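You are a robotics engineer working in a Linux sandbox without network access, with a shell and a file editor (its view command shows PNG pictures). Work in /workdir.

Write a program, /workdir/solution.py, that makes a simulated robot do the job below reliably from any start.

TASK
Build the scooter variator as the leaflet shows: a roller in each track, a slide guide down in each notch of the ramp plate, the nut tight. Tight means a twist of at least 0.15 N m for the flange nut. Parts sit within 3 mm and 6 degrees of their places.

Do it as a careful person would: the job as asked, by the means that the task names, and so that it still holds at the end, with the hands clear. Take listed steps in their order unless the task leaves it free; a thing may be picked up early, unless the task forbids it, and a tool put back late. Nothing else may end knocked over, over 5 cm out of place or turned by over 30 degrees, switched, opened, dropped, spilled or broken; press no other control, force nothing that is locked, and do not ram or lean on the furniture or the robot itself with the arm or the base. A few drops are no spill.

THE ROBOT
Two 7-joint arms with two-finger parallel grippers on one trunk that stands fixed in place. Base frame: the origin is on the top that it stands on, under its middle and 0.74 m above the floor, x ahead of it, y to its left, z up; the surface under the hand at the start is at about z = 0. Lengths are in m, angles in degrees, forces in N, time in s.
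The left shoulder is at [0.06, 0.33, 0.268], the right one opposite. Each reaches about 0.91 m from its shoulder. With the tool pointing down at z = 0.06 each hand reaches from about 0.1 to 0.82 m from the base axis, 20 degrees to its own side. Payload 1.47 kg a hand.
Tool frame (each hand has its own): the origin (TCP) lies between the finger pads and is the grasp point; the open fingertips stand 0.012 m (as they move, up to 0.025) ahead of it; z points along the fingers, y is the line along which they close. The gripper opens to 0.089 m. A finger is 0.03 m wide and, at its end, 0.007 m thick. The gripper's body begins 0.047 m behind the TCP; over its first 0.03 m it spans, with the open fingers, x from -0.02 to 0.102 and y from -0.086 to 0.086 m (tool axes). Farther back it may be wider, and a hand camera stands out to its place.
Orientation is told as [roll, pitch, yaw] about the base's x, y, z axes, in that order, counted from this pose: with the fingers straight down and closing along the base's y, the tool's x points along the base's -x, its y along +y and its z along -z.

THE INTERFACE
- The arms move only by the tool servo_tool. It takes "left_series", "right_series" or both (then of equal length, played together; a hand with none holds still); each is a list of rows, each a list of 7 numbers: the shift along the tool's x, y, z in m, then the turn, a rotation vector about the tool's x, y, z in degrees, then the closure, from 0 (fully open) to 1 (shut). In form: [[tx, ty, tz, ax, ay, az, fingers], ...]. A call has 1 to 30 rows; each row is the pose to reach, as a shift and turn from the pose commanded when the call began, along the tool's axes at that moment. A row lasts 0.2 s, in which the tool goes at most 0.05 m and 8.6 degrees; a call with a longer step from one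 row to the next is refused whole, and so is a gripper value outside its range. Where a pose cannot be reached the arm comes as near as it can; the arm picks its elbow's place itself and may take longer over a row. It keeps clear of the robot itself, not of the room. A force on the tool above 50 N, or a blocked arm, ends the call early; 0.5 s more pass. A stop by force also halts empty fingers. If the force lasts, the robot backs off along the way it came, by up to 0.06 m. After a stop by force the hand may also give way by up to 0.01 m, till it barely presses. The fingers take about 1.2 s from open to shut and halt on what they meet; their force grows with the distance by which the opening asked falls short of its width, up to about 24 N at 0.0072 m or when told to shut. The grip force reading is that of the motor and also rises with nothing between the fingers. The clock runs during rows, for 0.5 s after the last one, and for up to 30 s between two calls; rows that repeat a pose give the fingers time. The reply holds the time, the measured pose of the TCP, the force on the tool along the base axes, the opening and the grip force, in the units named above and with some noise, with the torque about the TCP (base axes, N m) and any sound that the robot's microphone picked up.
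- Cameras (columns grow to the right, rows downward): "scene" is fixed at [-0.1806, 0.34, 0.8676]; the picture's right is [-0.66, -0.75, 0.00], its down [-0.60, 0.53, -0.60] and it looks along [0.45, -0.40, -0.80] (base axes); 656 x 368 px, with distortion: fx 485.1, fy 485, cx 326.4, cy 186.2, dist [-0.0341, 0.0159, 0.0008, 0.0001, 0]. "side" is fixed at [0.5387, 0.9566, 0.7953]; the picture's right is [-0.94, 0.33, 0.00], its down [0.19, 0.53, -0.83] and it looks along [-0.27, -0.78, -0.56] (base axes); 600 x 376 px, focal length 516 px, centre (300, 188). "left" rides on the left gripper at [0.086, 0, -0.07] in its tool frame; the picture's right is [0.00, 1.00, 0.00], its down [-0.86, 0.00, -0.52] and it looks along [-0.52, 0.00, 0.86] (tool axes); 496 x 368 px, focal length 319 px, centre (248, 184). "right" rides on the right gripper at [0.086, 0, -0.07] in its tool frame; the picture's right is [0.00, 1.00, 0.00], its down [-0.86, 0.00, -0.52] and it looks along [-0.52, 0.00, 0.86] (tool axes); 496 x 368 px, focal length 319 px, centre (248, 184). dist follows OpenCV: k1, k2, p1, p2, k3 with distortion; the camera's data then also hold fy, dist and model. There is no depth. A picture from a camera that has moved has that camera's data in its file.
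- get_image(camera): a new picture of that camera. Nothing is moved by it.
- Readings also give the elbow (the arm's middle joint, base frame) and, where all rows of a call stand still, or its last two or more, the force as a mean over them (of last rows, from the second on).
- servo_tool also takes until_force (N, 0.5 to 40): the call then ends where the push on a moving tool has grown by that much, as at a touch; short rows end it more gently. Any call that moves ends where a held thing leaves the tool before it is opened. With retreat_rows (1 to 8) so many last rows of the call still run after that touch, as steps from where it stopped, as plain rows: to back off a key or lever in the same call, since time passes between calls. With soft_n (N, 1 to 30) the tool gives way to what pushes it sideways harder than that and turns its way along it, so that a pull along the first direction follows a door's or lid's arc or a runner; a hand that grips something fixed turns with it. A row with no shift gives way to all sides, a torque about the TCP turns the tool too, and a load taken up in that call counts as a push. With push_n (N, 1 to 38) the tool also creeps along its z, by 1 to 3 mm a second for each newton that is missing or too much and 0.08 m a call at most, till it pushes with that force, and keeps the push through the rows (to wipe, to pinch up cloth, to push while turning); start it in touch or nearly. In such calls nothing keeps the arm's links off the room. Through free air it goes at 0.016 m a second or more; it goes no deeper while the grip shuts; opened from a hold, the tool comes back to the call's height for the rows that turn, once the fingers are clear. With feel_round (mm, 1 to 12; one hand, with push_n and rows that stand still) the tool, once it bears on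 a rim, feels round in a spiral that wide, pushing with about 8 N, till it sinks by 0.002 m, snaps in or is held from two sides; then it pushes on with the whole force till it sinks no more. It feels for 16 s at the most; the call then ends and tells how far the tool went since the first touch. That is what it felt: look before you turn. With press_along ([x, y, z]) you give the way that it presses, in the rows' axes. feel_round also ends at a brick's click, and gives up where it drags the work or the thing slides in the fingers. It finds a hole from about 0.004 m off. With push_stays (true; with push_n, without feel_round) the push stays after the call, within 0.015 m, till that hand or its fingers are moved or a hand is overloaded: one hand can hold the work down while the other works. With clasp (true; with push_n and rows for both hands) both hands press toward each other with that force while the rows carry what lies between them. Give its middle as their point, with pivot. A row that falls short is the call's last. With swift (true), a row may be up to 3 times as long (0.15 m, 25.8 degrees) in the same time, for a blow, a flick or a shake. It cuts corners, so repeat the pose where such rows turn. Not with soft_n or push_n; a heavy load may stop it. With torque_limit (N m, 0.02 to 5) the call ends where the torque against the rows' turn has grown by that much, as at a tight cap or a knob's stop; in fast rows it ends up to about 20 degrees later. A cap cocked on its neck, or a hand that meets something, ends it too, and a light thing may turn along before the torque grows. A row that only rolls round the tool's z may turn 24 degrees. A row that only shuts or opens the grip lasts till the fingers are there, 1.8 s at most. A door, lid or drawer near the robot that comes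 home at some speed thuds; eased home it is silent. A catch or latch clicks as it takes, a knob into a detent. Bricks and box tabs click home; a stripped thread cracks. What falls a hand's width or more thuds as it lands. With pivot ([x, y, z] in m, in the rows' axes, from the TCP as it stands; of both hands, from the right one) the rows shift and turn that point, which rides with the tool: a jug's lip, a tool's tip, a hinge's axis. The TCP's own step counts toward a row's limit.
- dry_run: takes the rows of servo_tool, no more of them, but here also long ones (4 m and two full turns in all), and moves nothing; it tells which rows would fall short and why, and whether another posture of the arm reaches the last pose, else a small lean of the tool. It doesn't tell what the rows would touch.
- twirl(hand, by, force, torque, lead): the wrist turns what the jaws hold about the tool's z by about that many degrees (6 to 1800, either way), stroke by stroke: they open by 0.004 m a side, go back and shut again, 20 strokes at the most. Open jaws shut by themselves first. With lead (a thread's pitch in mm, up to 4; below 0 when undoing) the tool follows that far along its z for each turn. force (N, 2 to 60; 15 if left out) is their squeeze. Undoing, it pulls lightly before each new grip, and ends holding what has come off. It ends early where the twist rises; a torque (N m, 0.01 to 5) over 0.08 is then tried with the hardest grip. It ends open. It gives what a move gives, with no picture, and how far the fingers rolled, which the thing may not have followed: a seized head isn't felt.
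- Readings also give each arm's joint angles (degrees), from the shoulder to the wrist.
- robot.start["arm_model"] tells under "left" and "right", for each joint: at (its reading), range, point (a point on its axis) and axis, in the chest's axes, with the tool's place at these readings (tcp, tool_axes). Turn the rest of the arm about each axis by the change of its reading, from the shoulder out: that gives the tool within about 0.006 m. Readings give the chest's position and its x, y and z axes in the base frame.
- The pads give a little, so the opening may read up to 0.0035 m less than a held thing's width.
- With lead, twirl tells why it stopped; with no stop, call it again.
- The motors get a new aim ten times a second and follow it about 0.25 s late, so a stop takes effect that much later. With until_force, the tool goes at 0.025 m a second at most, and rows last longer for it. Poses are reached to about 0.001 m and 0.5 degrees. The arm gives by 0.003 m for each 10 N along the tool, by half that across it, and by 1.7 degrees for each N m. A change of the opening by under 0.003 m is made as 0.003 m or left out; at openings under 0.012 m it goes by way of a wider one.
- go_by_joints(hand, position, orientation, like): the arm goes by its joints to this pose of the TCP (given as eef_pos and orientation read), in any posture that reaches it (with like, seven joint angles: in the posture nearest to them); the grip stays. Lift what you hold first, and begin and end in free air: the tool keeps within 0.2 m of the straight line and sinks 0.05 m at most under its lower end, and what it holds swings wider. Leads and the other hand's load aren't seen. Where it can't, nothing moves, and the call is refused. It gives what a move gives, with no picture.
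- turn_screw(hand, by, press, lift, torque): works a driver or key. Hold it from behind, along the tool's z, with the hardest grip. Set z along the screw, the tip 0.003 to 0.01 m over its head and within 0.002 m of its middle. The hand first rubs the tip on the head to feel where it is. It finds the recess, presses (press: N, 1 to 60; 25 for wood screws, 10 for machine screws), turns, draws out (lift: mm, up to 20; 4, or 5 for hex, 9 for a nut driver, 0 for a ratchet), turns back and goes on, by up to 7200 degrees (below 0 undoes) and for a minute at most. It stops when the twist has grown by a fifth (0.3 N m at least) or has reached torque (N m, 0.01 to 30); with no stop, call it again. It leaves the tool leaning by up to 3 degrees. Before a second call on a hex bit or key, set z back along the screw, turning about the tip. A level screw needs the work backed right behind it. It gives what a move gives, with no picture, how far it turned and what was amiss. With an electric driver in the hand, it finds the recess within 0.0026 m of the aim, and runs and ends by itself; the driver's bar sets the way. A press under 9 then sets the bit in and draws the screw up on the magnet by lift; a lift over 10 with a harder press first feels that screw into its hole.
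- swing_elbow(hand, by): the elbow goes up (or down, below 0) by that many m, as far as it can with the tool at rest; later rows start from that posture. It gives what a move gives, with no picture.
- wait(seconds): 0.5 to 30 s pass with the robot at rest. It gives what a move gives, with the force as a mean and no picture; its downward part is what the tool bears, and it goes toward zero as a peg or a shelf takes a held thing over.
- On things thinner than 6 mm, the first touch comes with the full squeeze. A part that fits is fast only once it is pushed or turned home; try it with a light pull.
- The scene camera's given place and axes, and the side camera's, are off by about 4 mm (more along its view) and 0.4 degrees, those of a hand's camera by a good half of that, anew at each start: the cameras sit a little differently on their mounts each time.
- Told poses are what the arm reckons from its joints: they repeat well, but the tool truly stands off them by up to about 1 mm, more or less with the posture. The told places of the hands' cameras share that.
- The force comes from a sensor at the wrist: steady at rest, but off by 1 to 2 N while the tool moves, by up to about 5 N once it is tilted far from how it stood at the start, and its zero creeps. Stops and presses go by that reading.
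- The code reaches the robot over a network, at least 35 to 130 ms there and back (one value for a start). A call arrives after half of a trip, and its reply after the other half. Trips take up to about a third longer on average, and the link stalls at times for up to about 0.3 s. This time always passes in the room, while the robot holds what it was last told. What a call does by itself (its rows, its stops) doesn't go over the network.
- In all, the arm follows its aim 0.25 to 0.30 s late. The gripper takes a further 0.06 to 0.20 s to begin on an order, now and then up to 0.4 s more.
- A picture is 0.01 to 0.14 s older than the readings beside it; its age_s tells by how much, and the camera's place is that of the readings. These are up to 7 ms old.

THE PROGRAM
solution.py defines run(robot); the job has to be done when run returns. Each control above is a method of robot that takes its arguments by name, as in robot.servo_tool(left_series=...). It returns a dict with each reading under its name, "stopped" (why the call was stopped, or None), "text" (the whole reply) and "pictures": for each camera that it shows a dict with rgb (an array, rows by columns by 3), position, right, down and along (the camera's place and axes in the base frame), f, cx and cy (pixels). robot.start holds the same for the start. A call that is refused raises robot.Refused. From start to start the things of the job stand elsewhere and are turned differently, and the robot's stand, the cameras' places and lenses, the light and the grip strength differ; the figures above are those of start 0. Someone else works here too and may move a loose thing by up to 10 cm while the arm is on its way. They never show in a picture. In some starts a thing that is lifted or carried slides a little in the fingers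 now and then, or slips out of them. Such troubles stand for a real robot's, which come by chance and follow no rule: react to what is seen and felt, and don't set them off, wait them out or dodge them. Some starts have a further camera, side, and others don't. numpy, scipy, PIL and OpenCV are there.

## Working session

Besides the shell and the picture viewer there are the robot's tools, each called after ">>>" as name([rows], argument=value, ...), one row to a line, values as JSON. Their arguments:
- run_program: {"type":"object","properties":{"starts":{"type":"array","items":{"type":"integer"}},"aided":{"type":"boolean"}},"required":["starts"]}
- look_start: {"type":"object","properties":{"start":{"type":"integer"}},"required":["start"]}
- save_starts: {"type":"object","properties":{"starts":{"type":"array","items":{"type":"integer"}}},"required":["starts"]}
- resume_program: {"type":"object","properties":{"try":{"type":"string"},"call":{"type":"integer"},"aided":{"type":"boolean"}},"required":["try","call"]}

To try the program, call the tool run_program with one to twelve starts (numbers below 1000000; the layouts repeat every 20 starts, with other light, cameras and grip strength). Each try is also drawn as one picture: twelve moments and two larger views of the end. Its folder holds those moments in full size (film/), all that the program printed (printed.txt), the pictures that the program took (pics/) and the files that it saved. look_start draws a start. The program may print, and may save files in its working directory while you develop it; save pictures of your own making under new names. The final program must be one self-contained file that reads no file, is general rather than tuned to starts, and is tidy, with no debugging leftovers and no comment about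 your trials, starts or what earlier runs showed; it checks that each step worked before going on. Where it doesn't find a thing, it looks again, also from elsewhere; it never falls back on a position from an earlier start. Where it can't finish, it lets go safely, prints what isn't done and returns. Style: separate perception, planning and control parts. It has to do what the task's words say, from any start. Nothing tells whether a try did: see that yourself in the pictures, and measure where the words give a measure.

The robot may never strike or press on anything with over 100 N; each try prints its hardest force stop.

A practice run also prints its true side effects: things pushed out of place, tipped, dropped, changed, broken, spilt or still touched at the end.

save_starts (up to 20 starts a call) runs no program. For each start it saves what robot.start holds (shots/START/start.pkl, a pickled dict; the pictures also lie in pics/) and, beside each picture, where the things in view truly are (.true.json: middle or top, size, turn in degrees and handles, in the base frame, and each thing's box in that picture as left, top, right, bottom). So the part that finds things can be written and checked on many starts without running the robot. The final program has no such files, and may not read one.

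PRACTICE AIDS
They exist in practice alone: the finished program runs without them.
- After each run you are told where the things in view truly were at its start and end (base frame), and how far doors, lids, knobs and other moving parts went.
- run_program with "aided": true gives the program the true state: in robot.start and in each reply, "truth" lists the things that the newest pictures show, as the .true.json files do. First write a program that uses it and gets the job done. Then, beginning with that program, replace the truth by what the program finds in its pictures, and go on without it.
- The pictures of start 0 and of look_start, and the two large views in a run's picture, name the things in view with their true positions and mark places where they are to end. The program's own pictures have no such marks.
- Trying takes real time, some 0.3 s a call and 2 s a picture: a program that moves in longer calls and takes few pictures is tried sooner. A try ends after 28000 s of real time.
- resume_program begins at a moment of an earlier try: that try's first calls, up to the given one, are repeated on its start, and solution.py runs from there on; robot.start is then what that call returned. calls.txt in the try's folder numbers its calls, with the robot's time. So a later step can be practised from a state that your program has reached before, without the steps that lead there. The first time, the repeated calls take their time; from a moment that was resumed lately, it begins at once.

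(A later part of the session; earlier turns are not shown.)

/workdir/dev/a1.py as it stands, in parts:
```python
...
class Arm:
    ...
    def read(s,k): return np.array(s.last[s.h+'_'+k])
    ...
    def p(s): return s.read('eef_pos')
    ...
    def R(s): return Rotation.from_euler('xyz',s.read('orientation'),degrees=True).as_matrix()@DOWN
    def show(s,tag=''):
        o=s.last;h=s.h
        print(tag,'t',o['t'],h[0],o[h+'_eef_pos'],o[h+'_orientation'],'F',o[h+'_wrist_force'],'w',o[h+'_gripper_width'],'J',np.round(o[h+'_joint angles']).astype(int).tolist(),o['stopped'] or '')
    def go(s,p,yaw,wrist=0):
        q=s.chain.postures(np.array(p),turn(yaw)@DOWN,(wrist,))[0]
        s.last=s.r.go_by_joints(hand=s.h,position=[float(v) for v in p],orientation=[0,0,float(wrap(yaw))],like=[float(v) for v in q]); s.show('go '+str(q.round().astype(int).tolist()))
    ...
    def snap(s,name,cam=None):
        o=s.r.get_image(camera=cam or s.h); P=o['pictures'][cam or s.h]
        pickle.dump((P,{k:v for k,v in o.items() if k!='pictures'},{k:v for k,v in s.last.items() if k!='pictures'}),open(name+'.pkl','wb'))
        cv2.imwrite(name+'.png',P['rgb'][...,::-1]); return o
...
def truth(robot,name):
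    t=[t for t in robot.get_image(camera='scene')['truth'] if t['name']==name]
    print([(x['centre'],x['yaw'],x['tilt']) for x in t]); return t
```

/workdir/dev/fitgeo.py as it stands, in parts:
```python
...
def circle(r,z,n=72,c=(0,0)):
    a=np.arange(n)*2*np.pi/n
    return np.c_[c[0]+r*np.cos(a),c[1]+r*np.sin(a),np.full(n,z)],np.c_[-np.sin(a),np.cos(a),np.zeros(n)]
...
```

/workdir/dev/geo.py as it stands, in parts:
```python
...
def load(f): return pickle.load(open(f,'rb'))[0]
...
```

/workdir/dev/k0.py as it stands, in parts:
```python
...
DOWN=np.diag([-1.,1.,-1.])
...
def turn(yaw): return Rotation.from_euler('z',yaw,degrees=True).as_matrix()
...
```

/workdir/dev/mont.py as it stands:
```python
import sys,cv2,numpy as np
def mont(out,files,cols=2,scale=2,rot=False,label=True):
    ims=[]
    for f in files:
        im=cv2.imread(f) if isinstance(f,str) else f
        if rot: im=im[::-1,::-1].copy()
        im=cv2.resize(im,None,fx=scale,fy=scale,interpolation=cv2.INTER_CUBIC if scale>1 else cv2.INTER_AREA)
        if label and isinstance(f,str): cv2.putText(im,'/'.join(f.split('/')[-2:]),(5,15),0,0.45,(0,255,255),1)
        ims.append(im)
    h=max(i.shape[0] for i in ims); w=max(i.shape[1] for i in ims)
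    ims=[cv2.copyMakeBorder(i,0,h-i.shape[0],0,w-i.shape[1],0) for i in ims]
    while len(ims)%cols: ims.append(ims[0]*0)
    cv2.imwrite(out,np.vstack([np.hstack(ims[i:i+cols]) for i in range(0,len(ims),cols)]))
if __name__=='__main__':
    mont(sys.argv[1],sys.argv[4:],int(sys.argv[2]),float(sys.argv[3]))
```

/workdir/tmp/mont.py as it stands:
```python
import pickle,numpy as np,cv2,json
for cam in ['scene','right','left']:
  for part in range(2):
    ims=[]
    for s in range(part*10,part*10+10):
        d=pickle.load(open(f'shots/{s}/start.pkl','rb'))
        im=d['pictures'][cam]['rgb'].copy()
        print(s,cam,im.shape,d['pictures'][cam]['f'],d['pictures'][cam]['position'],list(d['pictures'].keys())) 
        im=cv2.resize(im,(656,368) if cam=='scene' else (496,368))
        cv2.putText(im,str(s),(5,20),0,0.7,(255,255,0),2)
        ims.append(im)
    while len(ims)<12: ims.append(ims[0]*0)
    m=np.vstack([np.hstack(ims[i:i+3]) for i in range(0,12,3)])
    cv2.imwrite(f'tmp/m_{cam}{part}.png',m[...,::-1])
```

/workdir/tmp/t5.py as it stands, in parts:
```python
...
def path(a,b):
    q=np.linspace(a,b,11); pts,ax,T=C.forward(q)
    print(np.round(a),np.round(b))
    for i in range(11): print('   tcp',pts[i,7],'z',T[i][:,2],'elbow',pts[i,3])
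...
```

View /workdir/tmp/a.png

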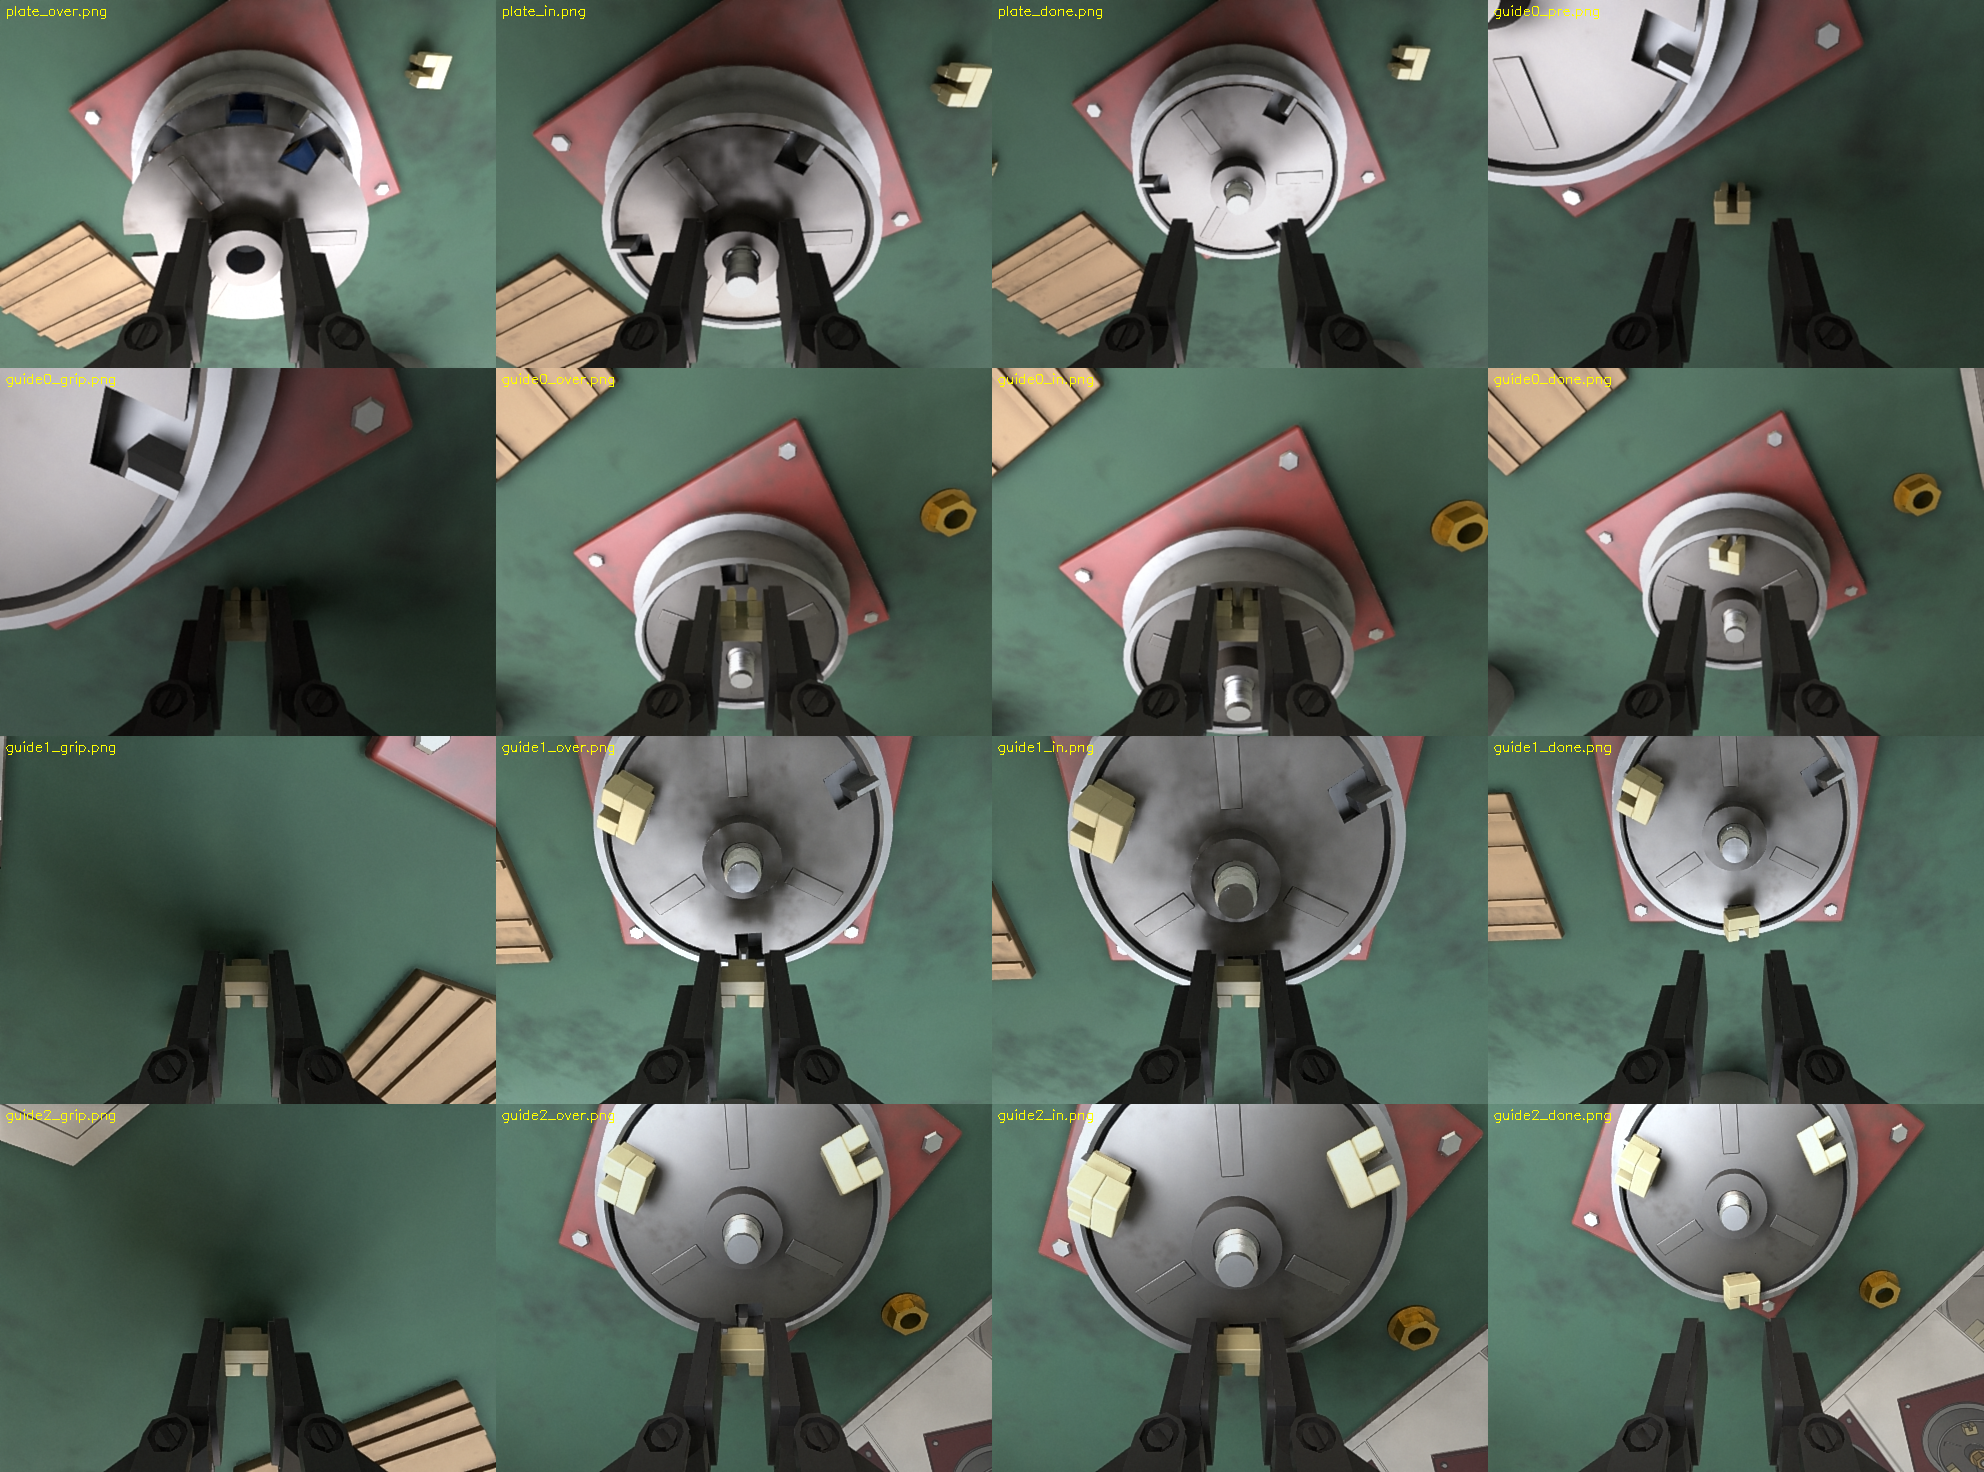

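```bash
cd /workdir; cat > dev/e9.py <<'E'
def run(robot):
    L=Arm(robot,'left'); R=Arm(robot,'right'); R.g=1
    for i in range(3):
        R.last=robot.twirl(hand='right',by=1080,force=15,torque=0.3,lead=1.25); R.show('tw'); print(R.last['text'][:420]); print([k for k in R.last if 'left' not in k and 'right' not in k])
        truth(robot,'flange nut'); R.snap(f'tw{i}')
    L.go([0.35,0.3,0.15],120)
    aim=np.array([0.35,0.3,0.15]); T=turn(120)@DOWN
    def mv(d,n,hold=0,**kw):
        nonlocal aim
        s=T.T@np.array(d); rows=[[*map(float,s*(i+1)/n),0,0,0,0.7] for i in range(n)]
        L.last=robot.servo_tool(left_series=rows+[rows[-1]]*hold,**kw); aim=aim+d
        out=[((L.p-aim)*1000).round(1).tolist()]
        for k in range(3):
            L.last=robot.wait(seconds=0.5*(k+1)); out.append(((L.p-aim)*1000).round(1).tolist())
        print(d,n,out,L.last['left_orientation'])
    mv([0,0,0],1); mv([0,0,-0.04],1); mv([0,0,-0.02],10); mv([0.001,0,0],1); mv([-0.001,0,0],1); mv([0,0.0005,0],1); mv([0,0.0005,0],1); mv([0,0,0.06],2); mv([0.02,0.02,0],1); mv([0,0,-0.06],2)
    for k in range(5): mv([0,0,-0.003],2)
E
cat dev/k0.py dev/a1.py dev/model0.py dev/e9.py > solution.py; tail -1 runs/010_start0/calls.txt
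```

```text
220 283.4 s get_image
```

>>> resume_program(try="010_start0", call=220, aided=true)

```text
start 0: the program ran to its end; ended at 527 s after 70 calls; force stops 0; side effects: none; picture: runs/011_start0/film.png
truly, at the start (base frame, m): steel sleeve middle [0.141, 0.016, 0.021], turned -122.0 degrees; roller weight middle [0.232, 0.224, 0.016], turned 2.0 degrees; roller weight middle [0.233, 0.18, 0.016], turned 2.0 degrees; roller weight middle [0.235, 0.136, 0.016], turned 2.0 degrees; roller weight middle [0.289, 0.226, 0.016], turned -178.0 degrees; roller weight middle [0.291, 0.182, 0.016], turned -178.0 degrees; roller weight middle [0.292, 0.138, 0.016], turned -178.0 degrees; ramp plate middle [0.257, -0.235, 0.007], turned 82.0 degrees; slide guide middle [0.302, -0.117, 0.009], turned 58.0 degrees; slide guide middle [0.379, 0.148, 0.009], turned 114.0 degrees; slide guide middle [0.387, 0.188, 0.009], turned 148.0 degrees; flange nut middle [0.433, -0.025, 0.006], turned -31.0 degrees; leaflet middle [0.566, -0.015, 0.133], turned -90.0 degrees; roller board middle [0.262, 0.181, 0.004], turned -88.0 degrees; new brake pad middle [0.345, 0.556, 0.031], turned -90.0 degrees
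truly, at the end (base frame, m): steel sleeve middle [0.305, -0.01, 0.029], turned -126.0 degrees; roller weight middle [0.281, 0.004, 0.04], turned 150.0 degrees; roller weight middle [0.306, 0.018, 0.04], turned 90.0 degrees; roller weight middle [0.329, 0.004, 0.04], turned -150.0 degrees; roller weight middle [0.329, -0.024, 0.04], turned -29.0 degrees; roller weight middle [0.281, -0.024, 0.04], turned 30.0 degrees; ramp plate middle [0.305, -0.01, 0.057], turned 63.0 degrees; slide guide middle [0.324, 0.027, 0.06], turned 60.0 degrees; slide guide middle [0.264, -0.014, 0.062], turned -180.0 degrees; slide guide middle [0.328, -0.045, 0.06], turned -60.0 degrees; flange nut middle [0.305, -0.01, 0.07], turned -134.0 degrees; roller board middle [0.262, 0.181, 0.004], turned -88.0 degrees; new brake pad middle [0.345, 0.556, 0.031], turned -90.0 degrees; leaflet middle [0.566, -0.015, 0.133], turned -90.0 degrees; pad stand middle [0.345, 0.58, 0.01], turned -90.0 degrees; leaflet middle [0.573, 0.67, 0.133], turned -90.0 degrees
438.5 r [0.305, -0.0102, 0.0913] [-0.3, 0.1, 135.5] F [0.2, -0.6, 0.0] w 0.0292 J [27, 0, 26, 142, 0, 38, 98] the twist at the wrist rose to the torque asked for
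t: 438.5
left_eef_pos: [0.3294, 0.3899, 0.2499]
left_orientation: [0.1, 0.0, -179.9]
left_wrist_force: [0.7, -0.3, -0.3]
left_mean force: [0.6, -0.31, -0.3]
left_torque: [0.05, 0.11, 0.04]
left_gripper_width: 0.0212
left_grip_force: 0.1
left_joint angles: [-12.0, -40.4, -0.5, 147.8, -0.3, 72.6, -12.1]
left_elbow: [-0.0871, 0.2991, 0.5251]
right_eef_pos: [0.305, -0.0102, 0.0913]
right_orientation: [-0.3, 0.1, 135.5]
r
['stopped', 'text', 't', 'chest position', 'chest axes', 'fingers rolled', 'strokes', 'truth', 'pictures']
[([0.305, -0.01, 0.07], -134.0, 0)]
go [6, -30, 0, 158, 0, 52, -54] t 440.3 l [0.3499, 0.3002, 0.1495] [0.2, 0.0, 119.9] F [0.9, 0.3, 0.0] w 0.0212 J [7, -30, -1, 158, 0, 52, -54] 
[0, 0, 0] 1 [[-0.2, 0.2, -0.5], [-0.2, 0.2, -0.5], [-0.2, 0.2, -0.5], [-0.2, 0.2, -0.5]] [0.2, 0.1, 119.9]
[0, 0, -0.04] 1 [[-0.6, 0.3, 0.0], [-0.3, 0.2, 0.1], [-0.2, 0.2, 0.2], [-0.2, 0.2, 0.2]] [0.2, 0.1, 119.9]
[0, 0, -0.02] 10 [[0.3, 0.0, -0.1], [0.3, 0.0, 0.1], [0.3, 0.0, 0.1], [0.3, 0.0, 0.1]] [0.2, 0.1, 119.9]
[0.001, 0, 0] 1 [[-0.7, 0.0, 0.1], [-0.7, 0.0, 0.1], [-0.7, 0.0, 0.1], [-0.7, 0.0, 0.1]] [0.2, 0.1, 119.9]
[-0.001, 0, 0] 1 [[0.3, 0.0, 0.1], [0.3, 0.0, 0.1], [0.3, 0.0, 0.1], [0.3, 0.0, 0.1]] [0.2, 0.1, 119.9]
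[0, 0.0005, 0] 1 [[-0.4, 0.0, 0.2], [-0.3, -0.1, 0.3], [-0.3, -0.1, 0.3], [-0.3, -0.1, 0.3]] [0.2, 0.1, 119.9]
[0, 0.0005, 0] 1 [[-0.3, -0.6, 0.3], [-0.3, -0.6, 0.3], [-0.3, -0.6, 0.3], [-0.3, -0.6, 0.3]] [0.2, 0.1, 119.9]
[0, 0, 0.06] 2 [[-0.7, 0.2, 0.2], [-0.5, 0.3, 0.1], [-0.5, 0.3, 0.1], [-0.5, 0.3, 0.1]] [0.2, 0.1, 119.9]
[0.02, 0.02, 0] 1 [[0.4, 0.0, 0.0], [0.1, -0.3, 0.0], [0.1, -0.3, 0.0], [0.1, -0.3, 0.0]] [0.2, 0.1, 119.9]
[0, 0, -0.06] 2 [[-0.1, -0.4, -0.5], [0.0, -0.4, -0.1], [0.0, -0.4, -0.1], [0.0, -0.4, -0.1]] [0.2, 0.1, 119.9]
[0, 0, -0.003] 2 [[-0.1, -0.4, 0.3], [0.0, -0.4, 0.5], [0.0, -0.4, 0.5], [0.0, -0.4, 0.5]] [0.2, 0.1, 119.9]
[0, 0, -0.003] 2 [[0.1, -0.2, 0.4], [0.1, -0.2, 0.4], [0.1, -0.2, 0.4], [0.1, -0.2, 0.4]] [0.2, 0.1, 119.9]
[0, 0, -0.003] 2 [[-0.1, -0.4, 0.0], [0.1, -0.4, 0.2], [0.1, -0.4, 0.2], [0.1, -0.4, 0.2]] [0.2, 0.1, 119.9]
[0, 0, -0.003] 2 [[0.3, -0.3, -0.4], [0.3, -0.3, -0.2], [0.3, -0.3, -0.3], [0.3, -0.3, -0.3]] [0.2, 0.1, 119.9]
[0, 0, -0.003] 2 [[0.2, -0.5, -0.3], [0.3, -0.5, -0.3], [0.3, -0.5, -0.3], [0.3, -0.5, -0.3]] [0.2, 0.1, 119.9]
```

```bash
cd /workdir; grep -E "^tw|^\[\(" runs/011_start0/printed.txt | cut -c1-260; sed -n 1,3p runs/011_start0/printed.txt | cut -c1-300; cd runs/011_start0;  python3 ../../dev/mont.py ../../tmp/a.png 4 1 ../010_start0/nut_on.png tw0.png tw1.png tw2.png; ls -la --time-style=full-iso . | head -20
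```

```text
tw t 345.6 r [0.305, -0.0097, 0.0961] [0.1, -0.3, 119.9] F [-0.1, -0.3, -0.1] w 0.0292 J [30, 0, 23, 141, 1, 39, 112] 
[([0.305, -0.01, 0.074], -90.0, 0)]
tw t 405.0 r [0.3047, -0.0093, 0.093] [-0.4, -0.4, 80.1] F [0.0, -0.7, 0.0] w 0.0292 J [27, 0, 26, 142, 0, 38, 153] 
[([0.305, -0.01, 0.07], 50.0, 0)]
tw t 438.5 r [0.305, -0.0102, 0.0913] [-0.3, 0.1, 135.5] F [0.2, -0.6, 0.0] w 0.0292 J [27, 0, 26, 142, 0, 38, 98] the twist at the wrist rose to the torque asked for
[([0.305, -0.01, 0.07], -134.0, 0)]
tw t 345.6 r [0.305, -0.0097, 0.0961] [0.1, -0.3, 119.9] F [-0.1, -0.3, -0.1] w 0.0292 J [30, 0, 23, 141, 1, 39, 112] 
t: 345.6
left_eef_pos: [0.3294, 0.3899, 0.2499]
total 3620
drwxr-xr-x  4 agent agent    4096 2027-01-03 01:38:14.620386169 +0000 .
drwxr-xr-x 12 agent agent    4096 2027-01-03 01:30:49.012364866 +0000 ..
-rw-r--r--  1 agent agent    6180 1970-01-01 00:00:00.000000000 +0000 calls.txt
drwxr-xr-x  2 agent agent    4096 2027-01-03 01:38:14.608386168 +0000 film
-rw-r--r--  1 agent agent 1291764 1970-01-01 00:00:00.000000000 +0000 film.png
drwxr-xr-x  2 agent agent    4096 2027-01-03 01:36:56.324480297 +0000 pics
-rw-r--r--  1 agent agent    3867 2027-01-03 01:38:03.989950626 +0000 printed.txt
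-rw-r--r--  1 agent agent    7080 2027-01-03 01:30:49.019061720 +0000 solution.py
-rw-r--r--  1 agent agent  554185 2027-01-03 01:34:46.296232520 +0000 tw0.pkl
-rw-r--r--  1 agent agent  230746 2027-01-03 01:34:46.304376210 +0000 tw0.png
-rw-r--r--  1 agent agent  554178 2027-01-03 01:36:01.877846765 +0000 tw1.pkl
-rw-r--r--  1 agent agent  232254 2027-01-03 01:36:01.880379823 +0000 tw1.png
-rw-r--r--  1 agent agent  554290 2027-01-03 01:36:56.331721478 +0000 tw2.pkl
-rw-r--r--  1 agent agent  236076 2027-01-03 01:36:56.336382427 +0000 tw2.png
```

View /workdir/tmp/a.png

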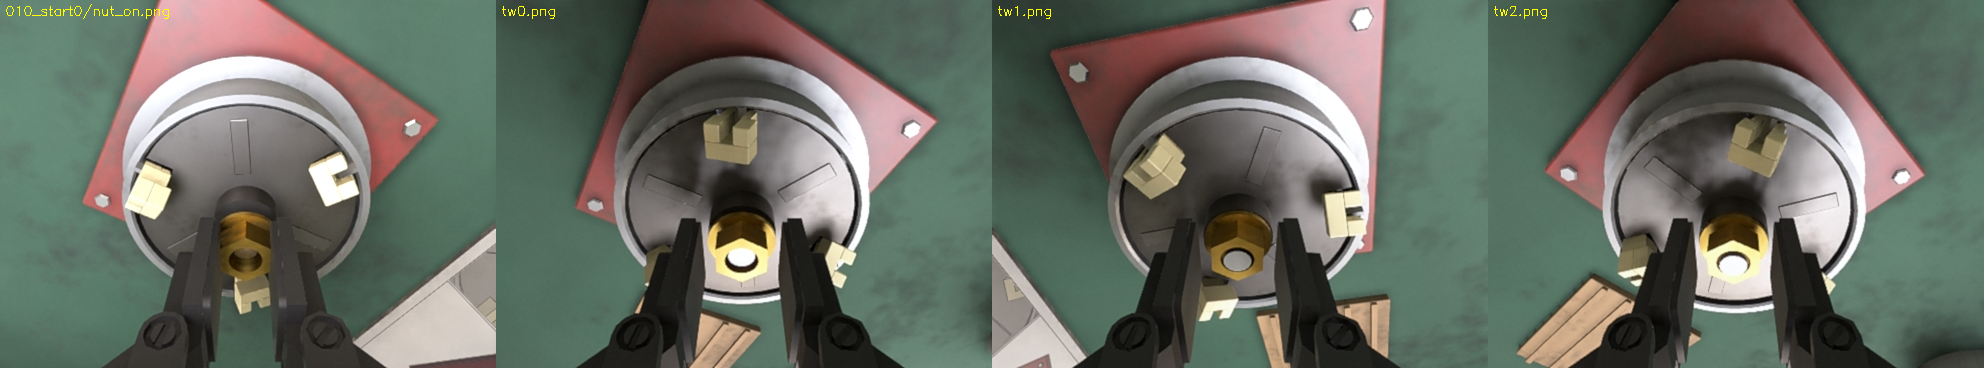

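```bash
cd /workdir; python3 -c "
import pickle
P=pickle.load(open('runs/010_start0/plate_done.pkl','rb'))[0]
print({k:v for k,v in P.items() if k!='rgb'})
s=pickle.load(open('shots/3/start.pkl','rb'))
for c,P in s['pictures'].items(): print(c,P['rgb'].shape,{k:v for k,v in P.items() if k!='rgb'})
"
cat > dev/src/1_base.py <<'E'
"""Builds the scooter variator: sleeve, six rollers, ramp plate, three slide guides, flange nut.

Lengths are in m, angles in degrees, forces in N.  The file has four parts:
geometry, perception, planning and control.
"""
import itertools
from dataclasses import dataclass

import cv2
import numpy as np
from scipy.spatial.transform import Rotation

# ======================================================================================
# Geometry
# ======================================================================================

DOWN = np.diag([-1.0, 1.0, -1.0])  # tool axes with the fingers straight down, at yaw 0
UP = np.array([0.0, 0.0, 1.0])


def wrap(angle, period=360.0):
    return (angle + period / 2) % period - period / 2


def turn(angle, axis="z"):
    return Rotation.from_euler(axis, angle, degrees=True).as_matrix()


def heading(angle):
    return np.array([np.cos(np.radians(angle)), np.sin(np.radians(angle)), 0.0])


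def azimuth(vector):
    return float(np.degrees(np.arctan2(vector[1], vector[0])))


def flat_distance(a, b):
    return float(np.hypot(a[0] - b[0], a[1] - b[1]))


@dataclass
class Pose:
    """Origin p and axes R (as columns) of a frame."""
    p: np.ndarray
    R: np.ndarray

    @staticmethod
    def level(x, y, z, yaw=0.0):
        return Pose(np.array([x, y, z], float), turn(yaw))

    @staticmethod
    def tool(x, y, z, yaw):
        return Pose(np.array([x, y, z], float), turn(yaw) @ DOWN)

    def __matmul__(self, other):
        return Pose(self.p + self.R @ other.p, self.R @ other.R)

    def inverse(self):
        return Pose(-self.R.T @ self.p, self.R.T)

    def outward(self, points):
        return points @ self.R.T + self.p

    def inward(self, points):
        return (points - self.p) @ self.R

    def moved(self, twist):
        """Shifted by twist[:3] and turned about its origin by the rotation vector twist[3:]."""
        return Pose(self.p + twist[:3], Rotation.from_rotvec(twist[3:]).as_matrix() @ self.R)

    def at_height(self, z):
        return Pose(np.array([self.p[0], self.p[1], z]), self.R)

    @property
    def yaw(self):
        return azimuth(self.R[:, 1]) - 90.0


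def ring(radius, corners=32, phase=0.0):
    angles = np.radians(phase + np.arange(corners) * 360.0 / corners)
    return radius * np.c_[np.cos(angles), np.sin(angles)]


def rectangle(x0, x1, y0, y1):
    return np.array([[x0, y0], [x1, y0], [x1, y1], [x0, y1]])


def repeated(outline, angles):
    return [np.asarray(outline) @ turn(angle)[:2, :2].T for angle in angles]


class Shape:
    """A solid made of upright prisms, each given as (bottom, top, outline, holes...)."""

    def __init__(self, spacing, *prisms):
        self.prisms, points, tangents, flanks = [], [], [], []
        for bottom, top, *outlines in prisms:
            starts = np.vstack(outlines)
            sides = np.vstack([np.roll(o, -1, 0) - o for o in outlines])
            before = np.vstack([o - np.roll(o, 1, 0) for o in outlines])
            self.prisms.append((bottom, top, starts, sides))
            for start, side, last in zip(starts, sides, before):
                edges = [(np.r_[start, z], np.r_[side, 0.0], np.zeros(4)) for z in (bottom, top)]
                rounded = side @ last > 0.9 * np.linalg.norm(side) * np.linalg.norm(last)
                edges.append((np.r_[start, bottom], UP * (top - bottom), np.r_[last, side] * rounded))
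                for origin, edge, flank in edges:
                    length = np.linalg.norm(edge)
                    count = max(1, round(length / spacing))
                    points += [origin + edge * (i + 0.5) / count for i in range(count)]
                    tangents += [edge / length] * count
                    flanks += [flank] * count
        self.points, self.tangents, self.flanks = map(np.array, (points, tangents, flanks))
        self.radius = np.linalg.norm(self.points, axis=1).max() + spacing

    def edges(self, eye):
        """Edge points with their directions; on round faces only the outline seen from eye."""
        sight, f = self.points - eye, self.flanks
        keep = ((f[:, 0] * sight[:, 1] - f[:, 1] * sight[:, 0])
                * (f[:, 2] * sight[:, 1] - f[:, 3] * sight[:, 0])) <= 0
        return self.points[keep], self.tangents[keep]

    def cast(self, eye, rays):
        """Distance along each unit ray from eye to the solid, inf for a miss."""
        hits = np.full(len(rays), np.inf)
        near = np.flatnonzero(eye @ eye - (rays @ eye) ** 2 < self.radius ** 2)
        dx, dy, dz = rays[near].T[..., None].astype(np.float32) + np.float32(1e-9)
        for bottom, top, starts, sides in self.prisms:
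            (ax, ay), (sx, sy) = (starts - eye[:2]).T.astype(np.float32), sides.T.astype(np.float32)
            across = dx * sy - dy * sx + np.float32(1e-15)
            along, where = (ax * sy - ay * sx) / across, (ax * dy - ay * dx) / across
            crossed = (where >= 0) & (where < 1)
            ends = (bottom - eye[2]) / dz, (top - eye[2]) / dz
            enter, leave = np.maximum(np.minimum(*ends), 0), np.maximum(*ends)
            crossed &= along > enter
            first = np.where(crossed, along, np.inf).min(1)
            first = np.where(crossed.sum(1) % 2 == 1, enter[:, 0], first)
            hits[near] = np.minimum(hits[near], np.where(first < leave[:, 0], first, np.inf))
        return hits
E
cat > dev/src/2_models.py <<'E'


# ---- The things of the job.  Loose parts have their origin at their middle. ------------

RIBS = (60.0, 180.0, 300.0)
TRACKS = tuple(30.0 + 60.0 * i for i in range(6))


def slotted(back, half_width):
    """Outline of a slide guide, with its slot toward +x."""
    half = [(back, half_width), (0.0065, half_width), (0.0065, 0.0023), (0.0, 0.0023)]
    return np.array(half + [(x, -y) for x, y in reversed(half)])


def notched_disc():
    arc = [0.0485 * heading(a)[:2] for a in np.linspace(7.1, 112.9, 20)]
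    return np.vstack(repeated([(0.0366, -0.006), (0.0366, 0.006)] + arc, (0, 120, 240)))


def track_walls():
    arc = [0.0506 * heading(a)[:2] for a in np.linspace(10.0, 50.0, 6)]
    return repeated([(0.0153, 0.0088)] + arc, TRACKS)


SLEEVE = Shape(0.0015, (-0.021, 0.0205, ring(0.012), ring(0.0074)))
ROLLER = Shape(0.001, (-0.0075, 0.0075, ring(0.010)))
PLATE = Shape(0.002, (-0.007, -0.004, notched_disc()), (-0.004, 0.007, ring(0.014), ring(0.0073, 24)))
GUIDE = Shape(0.001, (-0.0085, 0.0, slotted(-0.0043, 0.0057)), (0.0, 0.0085, slotted(-0.0065, 0.008)))
NUT = Shape(0.001, (-0.006, -0.004, ring(0.0134), ring(0.006, 24)),
            (-0.004, 0.006, ring(0.01097, 6, 30.0), ring(0.006, 24)))
PULLEY = Shape(0.003,
               (0.0, 0.008, rectangle(-0.074, 0.074, -0.074, 0.074)),
               (0.026, 0.030, ring(0.0624, 64)),
               (0.030, 0.056, ring(0.0538, 64), ring(0.0506, 64)),
               (0.030, 0.044, *track_walls()),
               (0.030, 0.042, ring(0.0175), ring(0.0133)),
               (0.044, 0.059, *repeated(rectangle(0.043, 0.051, -0.0013, 0.0013), RIBS)),
               (0.030, 0.077, ring(0.0055, 16)))


def finger_reach(width):
    """How far the fingertips stand ahead of the TCP at this opening."""
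    return np.sqrt(0.055 ** 2 - (width / 2 - 0.009) ** 2) - 0.030


def finger_shape(width):
    """What the two fingers hide from the hand's camera, in the tool frame."""
    tip, y = finger_reach(width), width / 2

    def pair(half_length, thickness):
        return repeated(rectangle(-half_length, half_length, y - 0.0002, y + thickness), (0, 180))

    return Shape(0.01, (tip - 0.07, tip, *pair(0.0165, 0.0078)), (tip - 0.07, tip - 0.007, *pair(0.009, 0.015)),
                 (tip - 0.07, tip - 0.032, *pair(0.018, 0.030)), (tip - 0.07, tip - 0.044, *pair(0.018, 0.060)))
E
cat > dev/src/3_fit.py <<'E'


# ======================================================================================
# Perception
# ======================================================================================

class View:
    """A picture with its camera, and the things known to stand in the way."""

    def __init__(self, picture, mount=None, blocks=()):
        self.rgb = np.ascontiguousarray(picture["rgb"])
        self.focal, self.centre = picture["f"], np.array([picture["cx"], picture["cy"]]) - 0.5
        if picture.get("dist") is not None:
            lens = np.array([[self.focal, 0, self.centre[0]], [0, picture["fy"], self.centre[1]], [0, 0, 1]])
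            plain = lens.copy()
            plain[1, 1] = self.focal
            self.rgb = cv2.undistort(self.rgb, lens, np.array(picture["dist"], float), None, plain)
        axes = np.array([picture["right"], picture["down"], picture["along"]], float).T
        self.told = Pose(np.array(picture["position"], float), Rotation.from_matrix(axes).as_matrix())
        self.camera = self.told @ mount if mount else self.told
        self.blocks = list(blocks)
        self.size = np.array(self.rgb.shape[1::-1])
        self._tensor = None

    def project(self, points):
        local = self.camera.inward(points)
        return self.focal * local[..., :2] / np.maximum(local[..., 2:], 1e-3) + self.centre

    def rays(self, pixels):
        local = np.concatenate([(pixels - self.centre) / self.focal, np.ones_like(pixels[..., :1])], -1)
        return local / np.linalg.norm(local, axis=-1, keepdims=True) @ self.camera.R.T

    def on_level(self, pixels, z):
        rays = self.rays(np.asarray(pixels, float))
        return self.camera.p + rays * (z - self.camera.p[2]) / np.minimum(rays[..., 2:], -1e-3)

    def shows(self, pixels, border=3):
        return ((pixels > border) & (pixels < self.size - 1 - border)).all(-1)

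    def depth(self, rays, things):
        depth = np.full(len(rays), np.inf)
        for shape, pose in things:
            depth = np.minimum(depth, shape.cast(pose.inward(self.camera.p), rays @ pose.R))
        return depth

    def sees(self, points, things=()):
        sight = points - self.camera.p
        distance = np.linalg.norm(sight, axis=1)
        free = self.depth(sight / distance[:, None], self.blocks + list(things)) > distance - 0.0004
        return free & self.shows(self.project(points))

    def contrast(self, pixels, normals):
        """Relative change of colour per pixel across edges with these normals; pixels is (n, m, 2)."""
        if self._tensor is None:
            image = cv2.resize(self.rgb.astype(np.float32), None, fx=2, fy=2, interpolation=cv2.INTER_CUBIC)
            image = cv2.GaussianBlur(image, None, 1.0)
            level = cv2.GaussianBlur(image.mean(2), None, 6.0)[..., None] + 25.0
            gx, gy = (cv2.Sobel(image, cv2.CV_32F, *order) / (4 * level) for order in ((1, 0), (0, 1)))
            self._tensor = np.dstack([(gx * gx).mean(2), (gx * gy).mean(2), (gy * gy).mean(2)])
        xx, xy, yy = cv2.remap(self._tensor, (2 * pixels + 0.5).astype(np.float32), None, cv2.INTER_LINEAR).T
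        nx, ny = normals.T
        across = np.maximum(xx * nx * nx + 2 * xy * nx * ny + yy * ny * ny, 0)
        return (across ** 1.5 / (xx + yy + 1e-9)).T

    def edges(self, shape, pose):
        """The shape's edge points that are in sight, their pixels and their normals in the picture."""
        points, tangents = shape.edges(pose.inward(self.camera.p))
        points, tangents = pose.outward(points), tangents @ pose.R.T
        seen = self.sees(points, [(shape, pose)])
        points, pixels = points[seen], self.project(points[seen])
        along = self.project(points + 1e-4 * tangents[seen]) - pixels
        along /= np.linalg.norm(along, axis=1, keepdims=True) + 1e-12
        return points, pixels, along[:, ::-1] * [1, -1]


def clarity(contrast):
    """How surely there is an edge, from 0 to 1."""
    return contrast ** 2 / (contrast ** 2 + 0.04 ** 2)


def freedoms(shifts=(), turns=()):
    """Twists for refine: each vector is one way to move, as long as the doubt about it."""
    return np.array([np.r_[v, 0, 0, 0] for v in shifts] + [np.r_[0, 0, 0, np.radians(v)] for v in turns])


ON_TABLE = freedoms(0.01 * np.eye(3)[:2], [20 * UP])
MOUNT_DOUBT = np.r_[[0.003] * 3, [np.radians(0.3)] * 3]


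def edge_offsets(view, pixels, normals, span):
    """Distance to the clearest edge near each pixel along its normal, and how clear that edge is."""
    steps = np.arange(-span - 0.5, span + 0.51, 0.5)
    profile = view.contrast(pixels[:, None] + steps[:, None] * normals[:, None], normals)
    left, middle, right = profile[:, :-2], profile[:, 1:-1], profile[:, 2:]
    merit = ((middle >= left) & (middle > right)) * np.sqrt(middle) * np.exp(-0.5 * (steps[1:-1] / span) ** 2)
    best = np.arange(len(pixels)), merit.argmax(1)
    bend = np.minimum(left[best] - 2 * middle[best] + right[best], -1e-9)
    offsets = steps[1:-1][best[1]] + np.clip(0.25 * (left[best] - right[best]) / bend, -0.25, 0.25)
    return offsets, clarity(middle[best]) * (merit[best] > 0)


def refine(views, shape, pose, twists, spans=(3, 2, 1.5, 1), mount=None):
    """Moves pose along the twists till the shape's edges lie on those in the views.

    With mount, the camera's seat on the hand is fitted too.  Returns pose, score and mount.
    """
    total, score = np.zeros(len(twists) + (6 if mount else 0)), 0.0
    for span in spans:
        rows, offsets, weights = [], [], []
        for view in views:
            points, pixels, normals = view.edges(shape, pose)
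            if len(points) < 12:
                continue
            local, slope = view.camera.inward(points), (pixels - view.centre) / view.focal
            gain = view.focal / local[:, 2:] * np.c_[normals, -(normals * slope).sum(1)]
            world = gain @ view.camera.R.T
            row = np.c_[world, np.cross(points - pose.p, world)] @ twists.T
            rows.append(np.c_[row, -np.c_[gain, np.cross(local, gain)] * MOUNT_DOUBT] if mount else row)
            offset, weight = edge_offsets(view, pixels, normals, span)
            offsets.append(offset)
            weights.append(weight)
        if not rows:
            return pose, 0.0, mount
        rows, offsets, weights = np.vstack(rows), np.concatenate(offsets), np.concatenate(weights)
        step = np.zeros_like(total)
        for tolerance in np.geomspace(span, 0.4, 6):
            weighted = rows.T * (weights / (1 + ((offsets - rows @ step) / tolerance) ** 2))
            step = np.linalg.solve(weighted @ rows + np.eye(len(step)), weighted @ offsets - total)
        total += step
        score = float(np.mean(weights * np.exp(-0.5 * ((offsets - rows @ step) / 0.7) ** 2)))
        pose = pose.moved(step[:len(twists)] @ twists)
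        if mount:
            mount = mount @ Pose.level(0, 0, 0).moved(step[-6:] * MOUNT_DOUBT)
            for view in views:
                view.camera = view.told @ mount
    return pose, score, mount
E
cat > dev/dbg.py <<'E'
import sys,os,glob,pickle,time,numpy as np,cv2
sys.path.insert(0,'/workdir/dev')
from mont import mont
np.set_printoptions(precision=4,suppress=True,linewidth=170)
for _f in sorted(glob.glob('/workdir/dev/src/[1-8]*.py')): exec(compile(open(_f).read(),_f,'exec'))
def toolpose(o,h): return Pose(np.array(o[h+'_eef_pos']),Rotation.from_euler('xyz',o[h+'_orientation'],degrees=True).as_matrix()@DOWN)
def draw(view,things,scale=2,crop=None,gain=1):
    im=cv2.resize(np.clip(view.rgb[...,::-1]*float(gain),0,255).astype(np.uint8),None,fx=scale,fy=scale,interpolation=cv2.INTER_CUBIC); al=[]
    for shape,pose in things:
        px=view.edges(shape,pose)[1]; al.append(px)
        for u in (px+0.5)*scale-0.5: cv2.circle(im,tuple((u*16).astype(int)),14,(0,0,255),-1,cv2.LINE_AA,4)
    if crop:
        c=((np.vstack(al).mean(0) if len(np.vstack(al)) else view.centre)*scale).astype(int)+crop; im=cv2.copyMakeBorder(im,crop,crop,crop,crop,0); c=np.clip(c,crop,[im.shape[1]-crop,im.shape[0]-crop]); im=im[c[1]-crop:c[1]+crop,c[0]-crop:c[0]+crop].copy()
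    return im
def label(im,t): cv2.putText(im,str(t),(4,14),0,0.45,(0,255,255),1); return im
E
cat > tmp/t6.py <<'E'
exec(open('dev/dbg.py').read())
def ld(f,mount=None,h='right'):
    d=pickle.load(open(f,'rb')); b=[]
    if len(d)>2: b=[(finger_shape(d[2][h+'_gripper_width']),toolpose(d[2],h))]
    v=View(d[0],mount,b); v.tool=b[0][1] if b else None; return v
V=[ld(f'runs/003_start0/p_{a}.pkl') for a in range(0,211,30)]
for v in V: v.blocks=[(finger_shape(0.089),v.told@Pose(np.array([0.086,0,-0.07]),np.array([[0,1,0],[-0.8554,0,-0.518],[-0.518,0,0.8554]]).T).inverse())]
t=time.time()
pul,sc,m=refine(V,PULLEY,Pose.level(0.304,-0.011,0,1),ON_TABLE,(6,4,3,2,1.5,1),Pose.level(0,0,0))
print(pul.p,pul.yaw,sc,m.p,Rotation.from_matrix(m.R).as_rotvec(degrees=True),time.time()-t)
for sub in ([0,3,6],[0,4,7],[1,4,7],[0,2,4,6]):
    for v in V: v.camera=v.told
    p2,sc,m2=refine([V[i] for i in sub],PULLEY,Pose.level(0.304,-0.011,0,1),ON_TABLE,(6,4,3,2,1.5,1),Pose.level(0,0,0))
    print(p2.p,round(p2.yaw,2),round(sc,2),m2.p,Rotation.from_matrix(m2.R).as_rotvec(degrees=True))
for v in V: v.camera=v.told@m
ims=[draw(V[0],[(PULLEY,pul)])]
for n,z in (('plate_over',None),('plate_in',None),('plate_done',0.057),('guide0_over',0.057),('nut_over',0.057)):
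    v=ld(f'runs/010_start0/{n}.pkl',m); v.blocks.append((PULLEY,pul))
    p0=Pose.level(*pul.p[:2],z,62) if z else Pose.level(*v.tool.p[:2],v.tool.p[2]-0.023,v.tool.yaw-90)
    t=time.time(); p,sc,_=refine([v],PLATE,p0,freedoms(0.01*np.eye(3),[20*UP]),(4,3,2,1.5,1,1))
    print(n,p.p,round(p.yaw,2),round(sc,2),'tool',v.tool.p,round(v.tool.yaw,1),round(time.time()-t,2)); ims.append(draw(v,[(PLATE,p)]))
mont('tmp/a.png',ims,2,1)
E
python3 tmp/t6.py
```

```text
{'position': array([ 0.3784, -0.0536,  0.1978]), 'right': array([-0.5032, -0.8641, -0.0017]), 'down': array([-0.7417,  0.4308,  0.5141]), 'along': array([-0.4435,  0.26  , -0.8578]), 'f': 319.1, 'cx': 248.0, 'cy': 184.0, 'age_s': 0.037}
scene (368, 656, 3) {'position': array([0.1553, 0.6805, 0.6719]), 'right': array([-0.9686, -0.2487,  0.    ]), 'down': array([-0.1549,  0.6031, -0.7825]), 'along': array([ 0.1946, -0.7579, -0.6227]), 'f': 462.8, 'cx': 326.4, 'cy': 186.2, 'fy': 462.7, 'dist': array([-0.0341,  0.0159,  0.0008,  0.0001,  0.    ]), 'model': 'radial', 'age_s': 0.024}
right (368, 496, 3) {'position': array([ 0.284 , -0.1237,  0.4044]), 'right': array([-3.6e-03,  1.0e+00,  2.0e-04]), 'down': array([0.8561, 0.0029, 0.5167]), 'along': array([ 0.5167,  0.002 , -0.8561]), 'f': 319.1, 'cx': 248.0, 'cy': 184.0, 'age_s': 0.021}
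left (368, 496, 3) {'position': array([0.2731, 0.1545, 0.4447]), 'right': array([-0.0042,  1.    , -0.001 ]), 'down': array([0.8561, 0.0041, 0.5167]), 'along': array([ 0.5167,  0.0013, -0.8561]), 'f': 319.1, 'cx': 248.0, 'cy': 184.0, 'age_s': 0.041}
side (376, 600, 3) {'position': array([0.613 , 1.2404, 1.0946]), 'right': array([-0.957,  0.29 ,  0.   ]), 'down': array([ 0.1733,  0.572 , -0.8017]), 'along': array([-0.2325, -0.7673, -0.5977]), 'f': 516.5, 'cx': 300.0, 'cy': 188.0, 'age_s': 0.038}
[ 0.305  -0.0101  0.    ] 0.07229061885095689 0.5518799096710862 [0.0009 0.0014 0.0012] [ 0.0486 -0.1441  0.0227] 0.882512092590332
[ 0.305  -0.0101  0.    ] 0.34 0.57 [0.0007 0.0015 0.0012] [ 0.0637 -0.0679 -0.018 ]
[ 0.3049 -0.0101  0.    ] 0.07 0.57 [0.0004 0.0014 0.0013] [0.0383 0.0373 0.0076]
[ 0.3049 -0.01    0.    ] -0.48 0.58 [0.0004 0.0014 0.0013] [0.082  0.0202 0.01  ]
[ 0.305  -0.0101  0.    ] 0.14 0.56 [0.0007 0.0016 0.0012] [ 0.1022 -0.0744  0.0204]
plate_over [ 0.3038 -0.0095  0.0899] 63.76 0.62 tool [ 0.3047 -0.0097  0.1147] -209.6 0.08
plate_in [ 0.3051 -0.0101  0.057 ] 63.08 0.74 tool [ 0.3056 -0.01    0.0819] -210.2 0.07
plate_done [ 0.3048 -0.01    0.0576] 63.03 0.73 tool [ 0.3042 -0.0096  0.1286] -210.1 0.08
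guide0_over [ 0.3063 -0.0084  0.0595] 64.1 0.57 tool [0.3257 0.0255 0.1023] -120.1 0.08
nut_over [ 0.305  -0.0098  0.0571] 62.43 0.53 tool [ 0.3042 -0.0095  0.1098] -59.8 0.08
```

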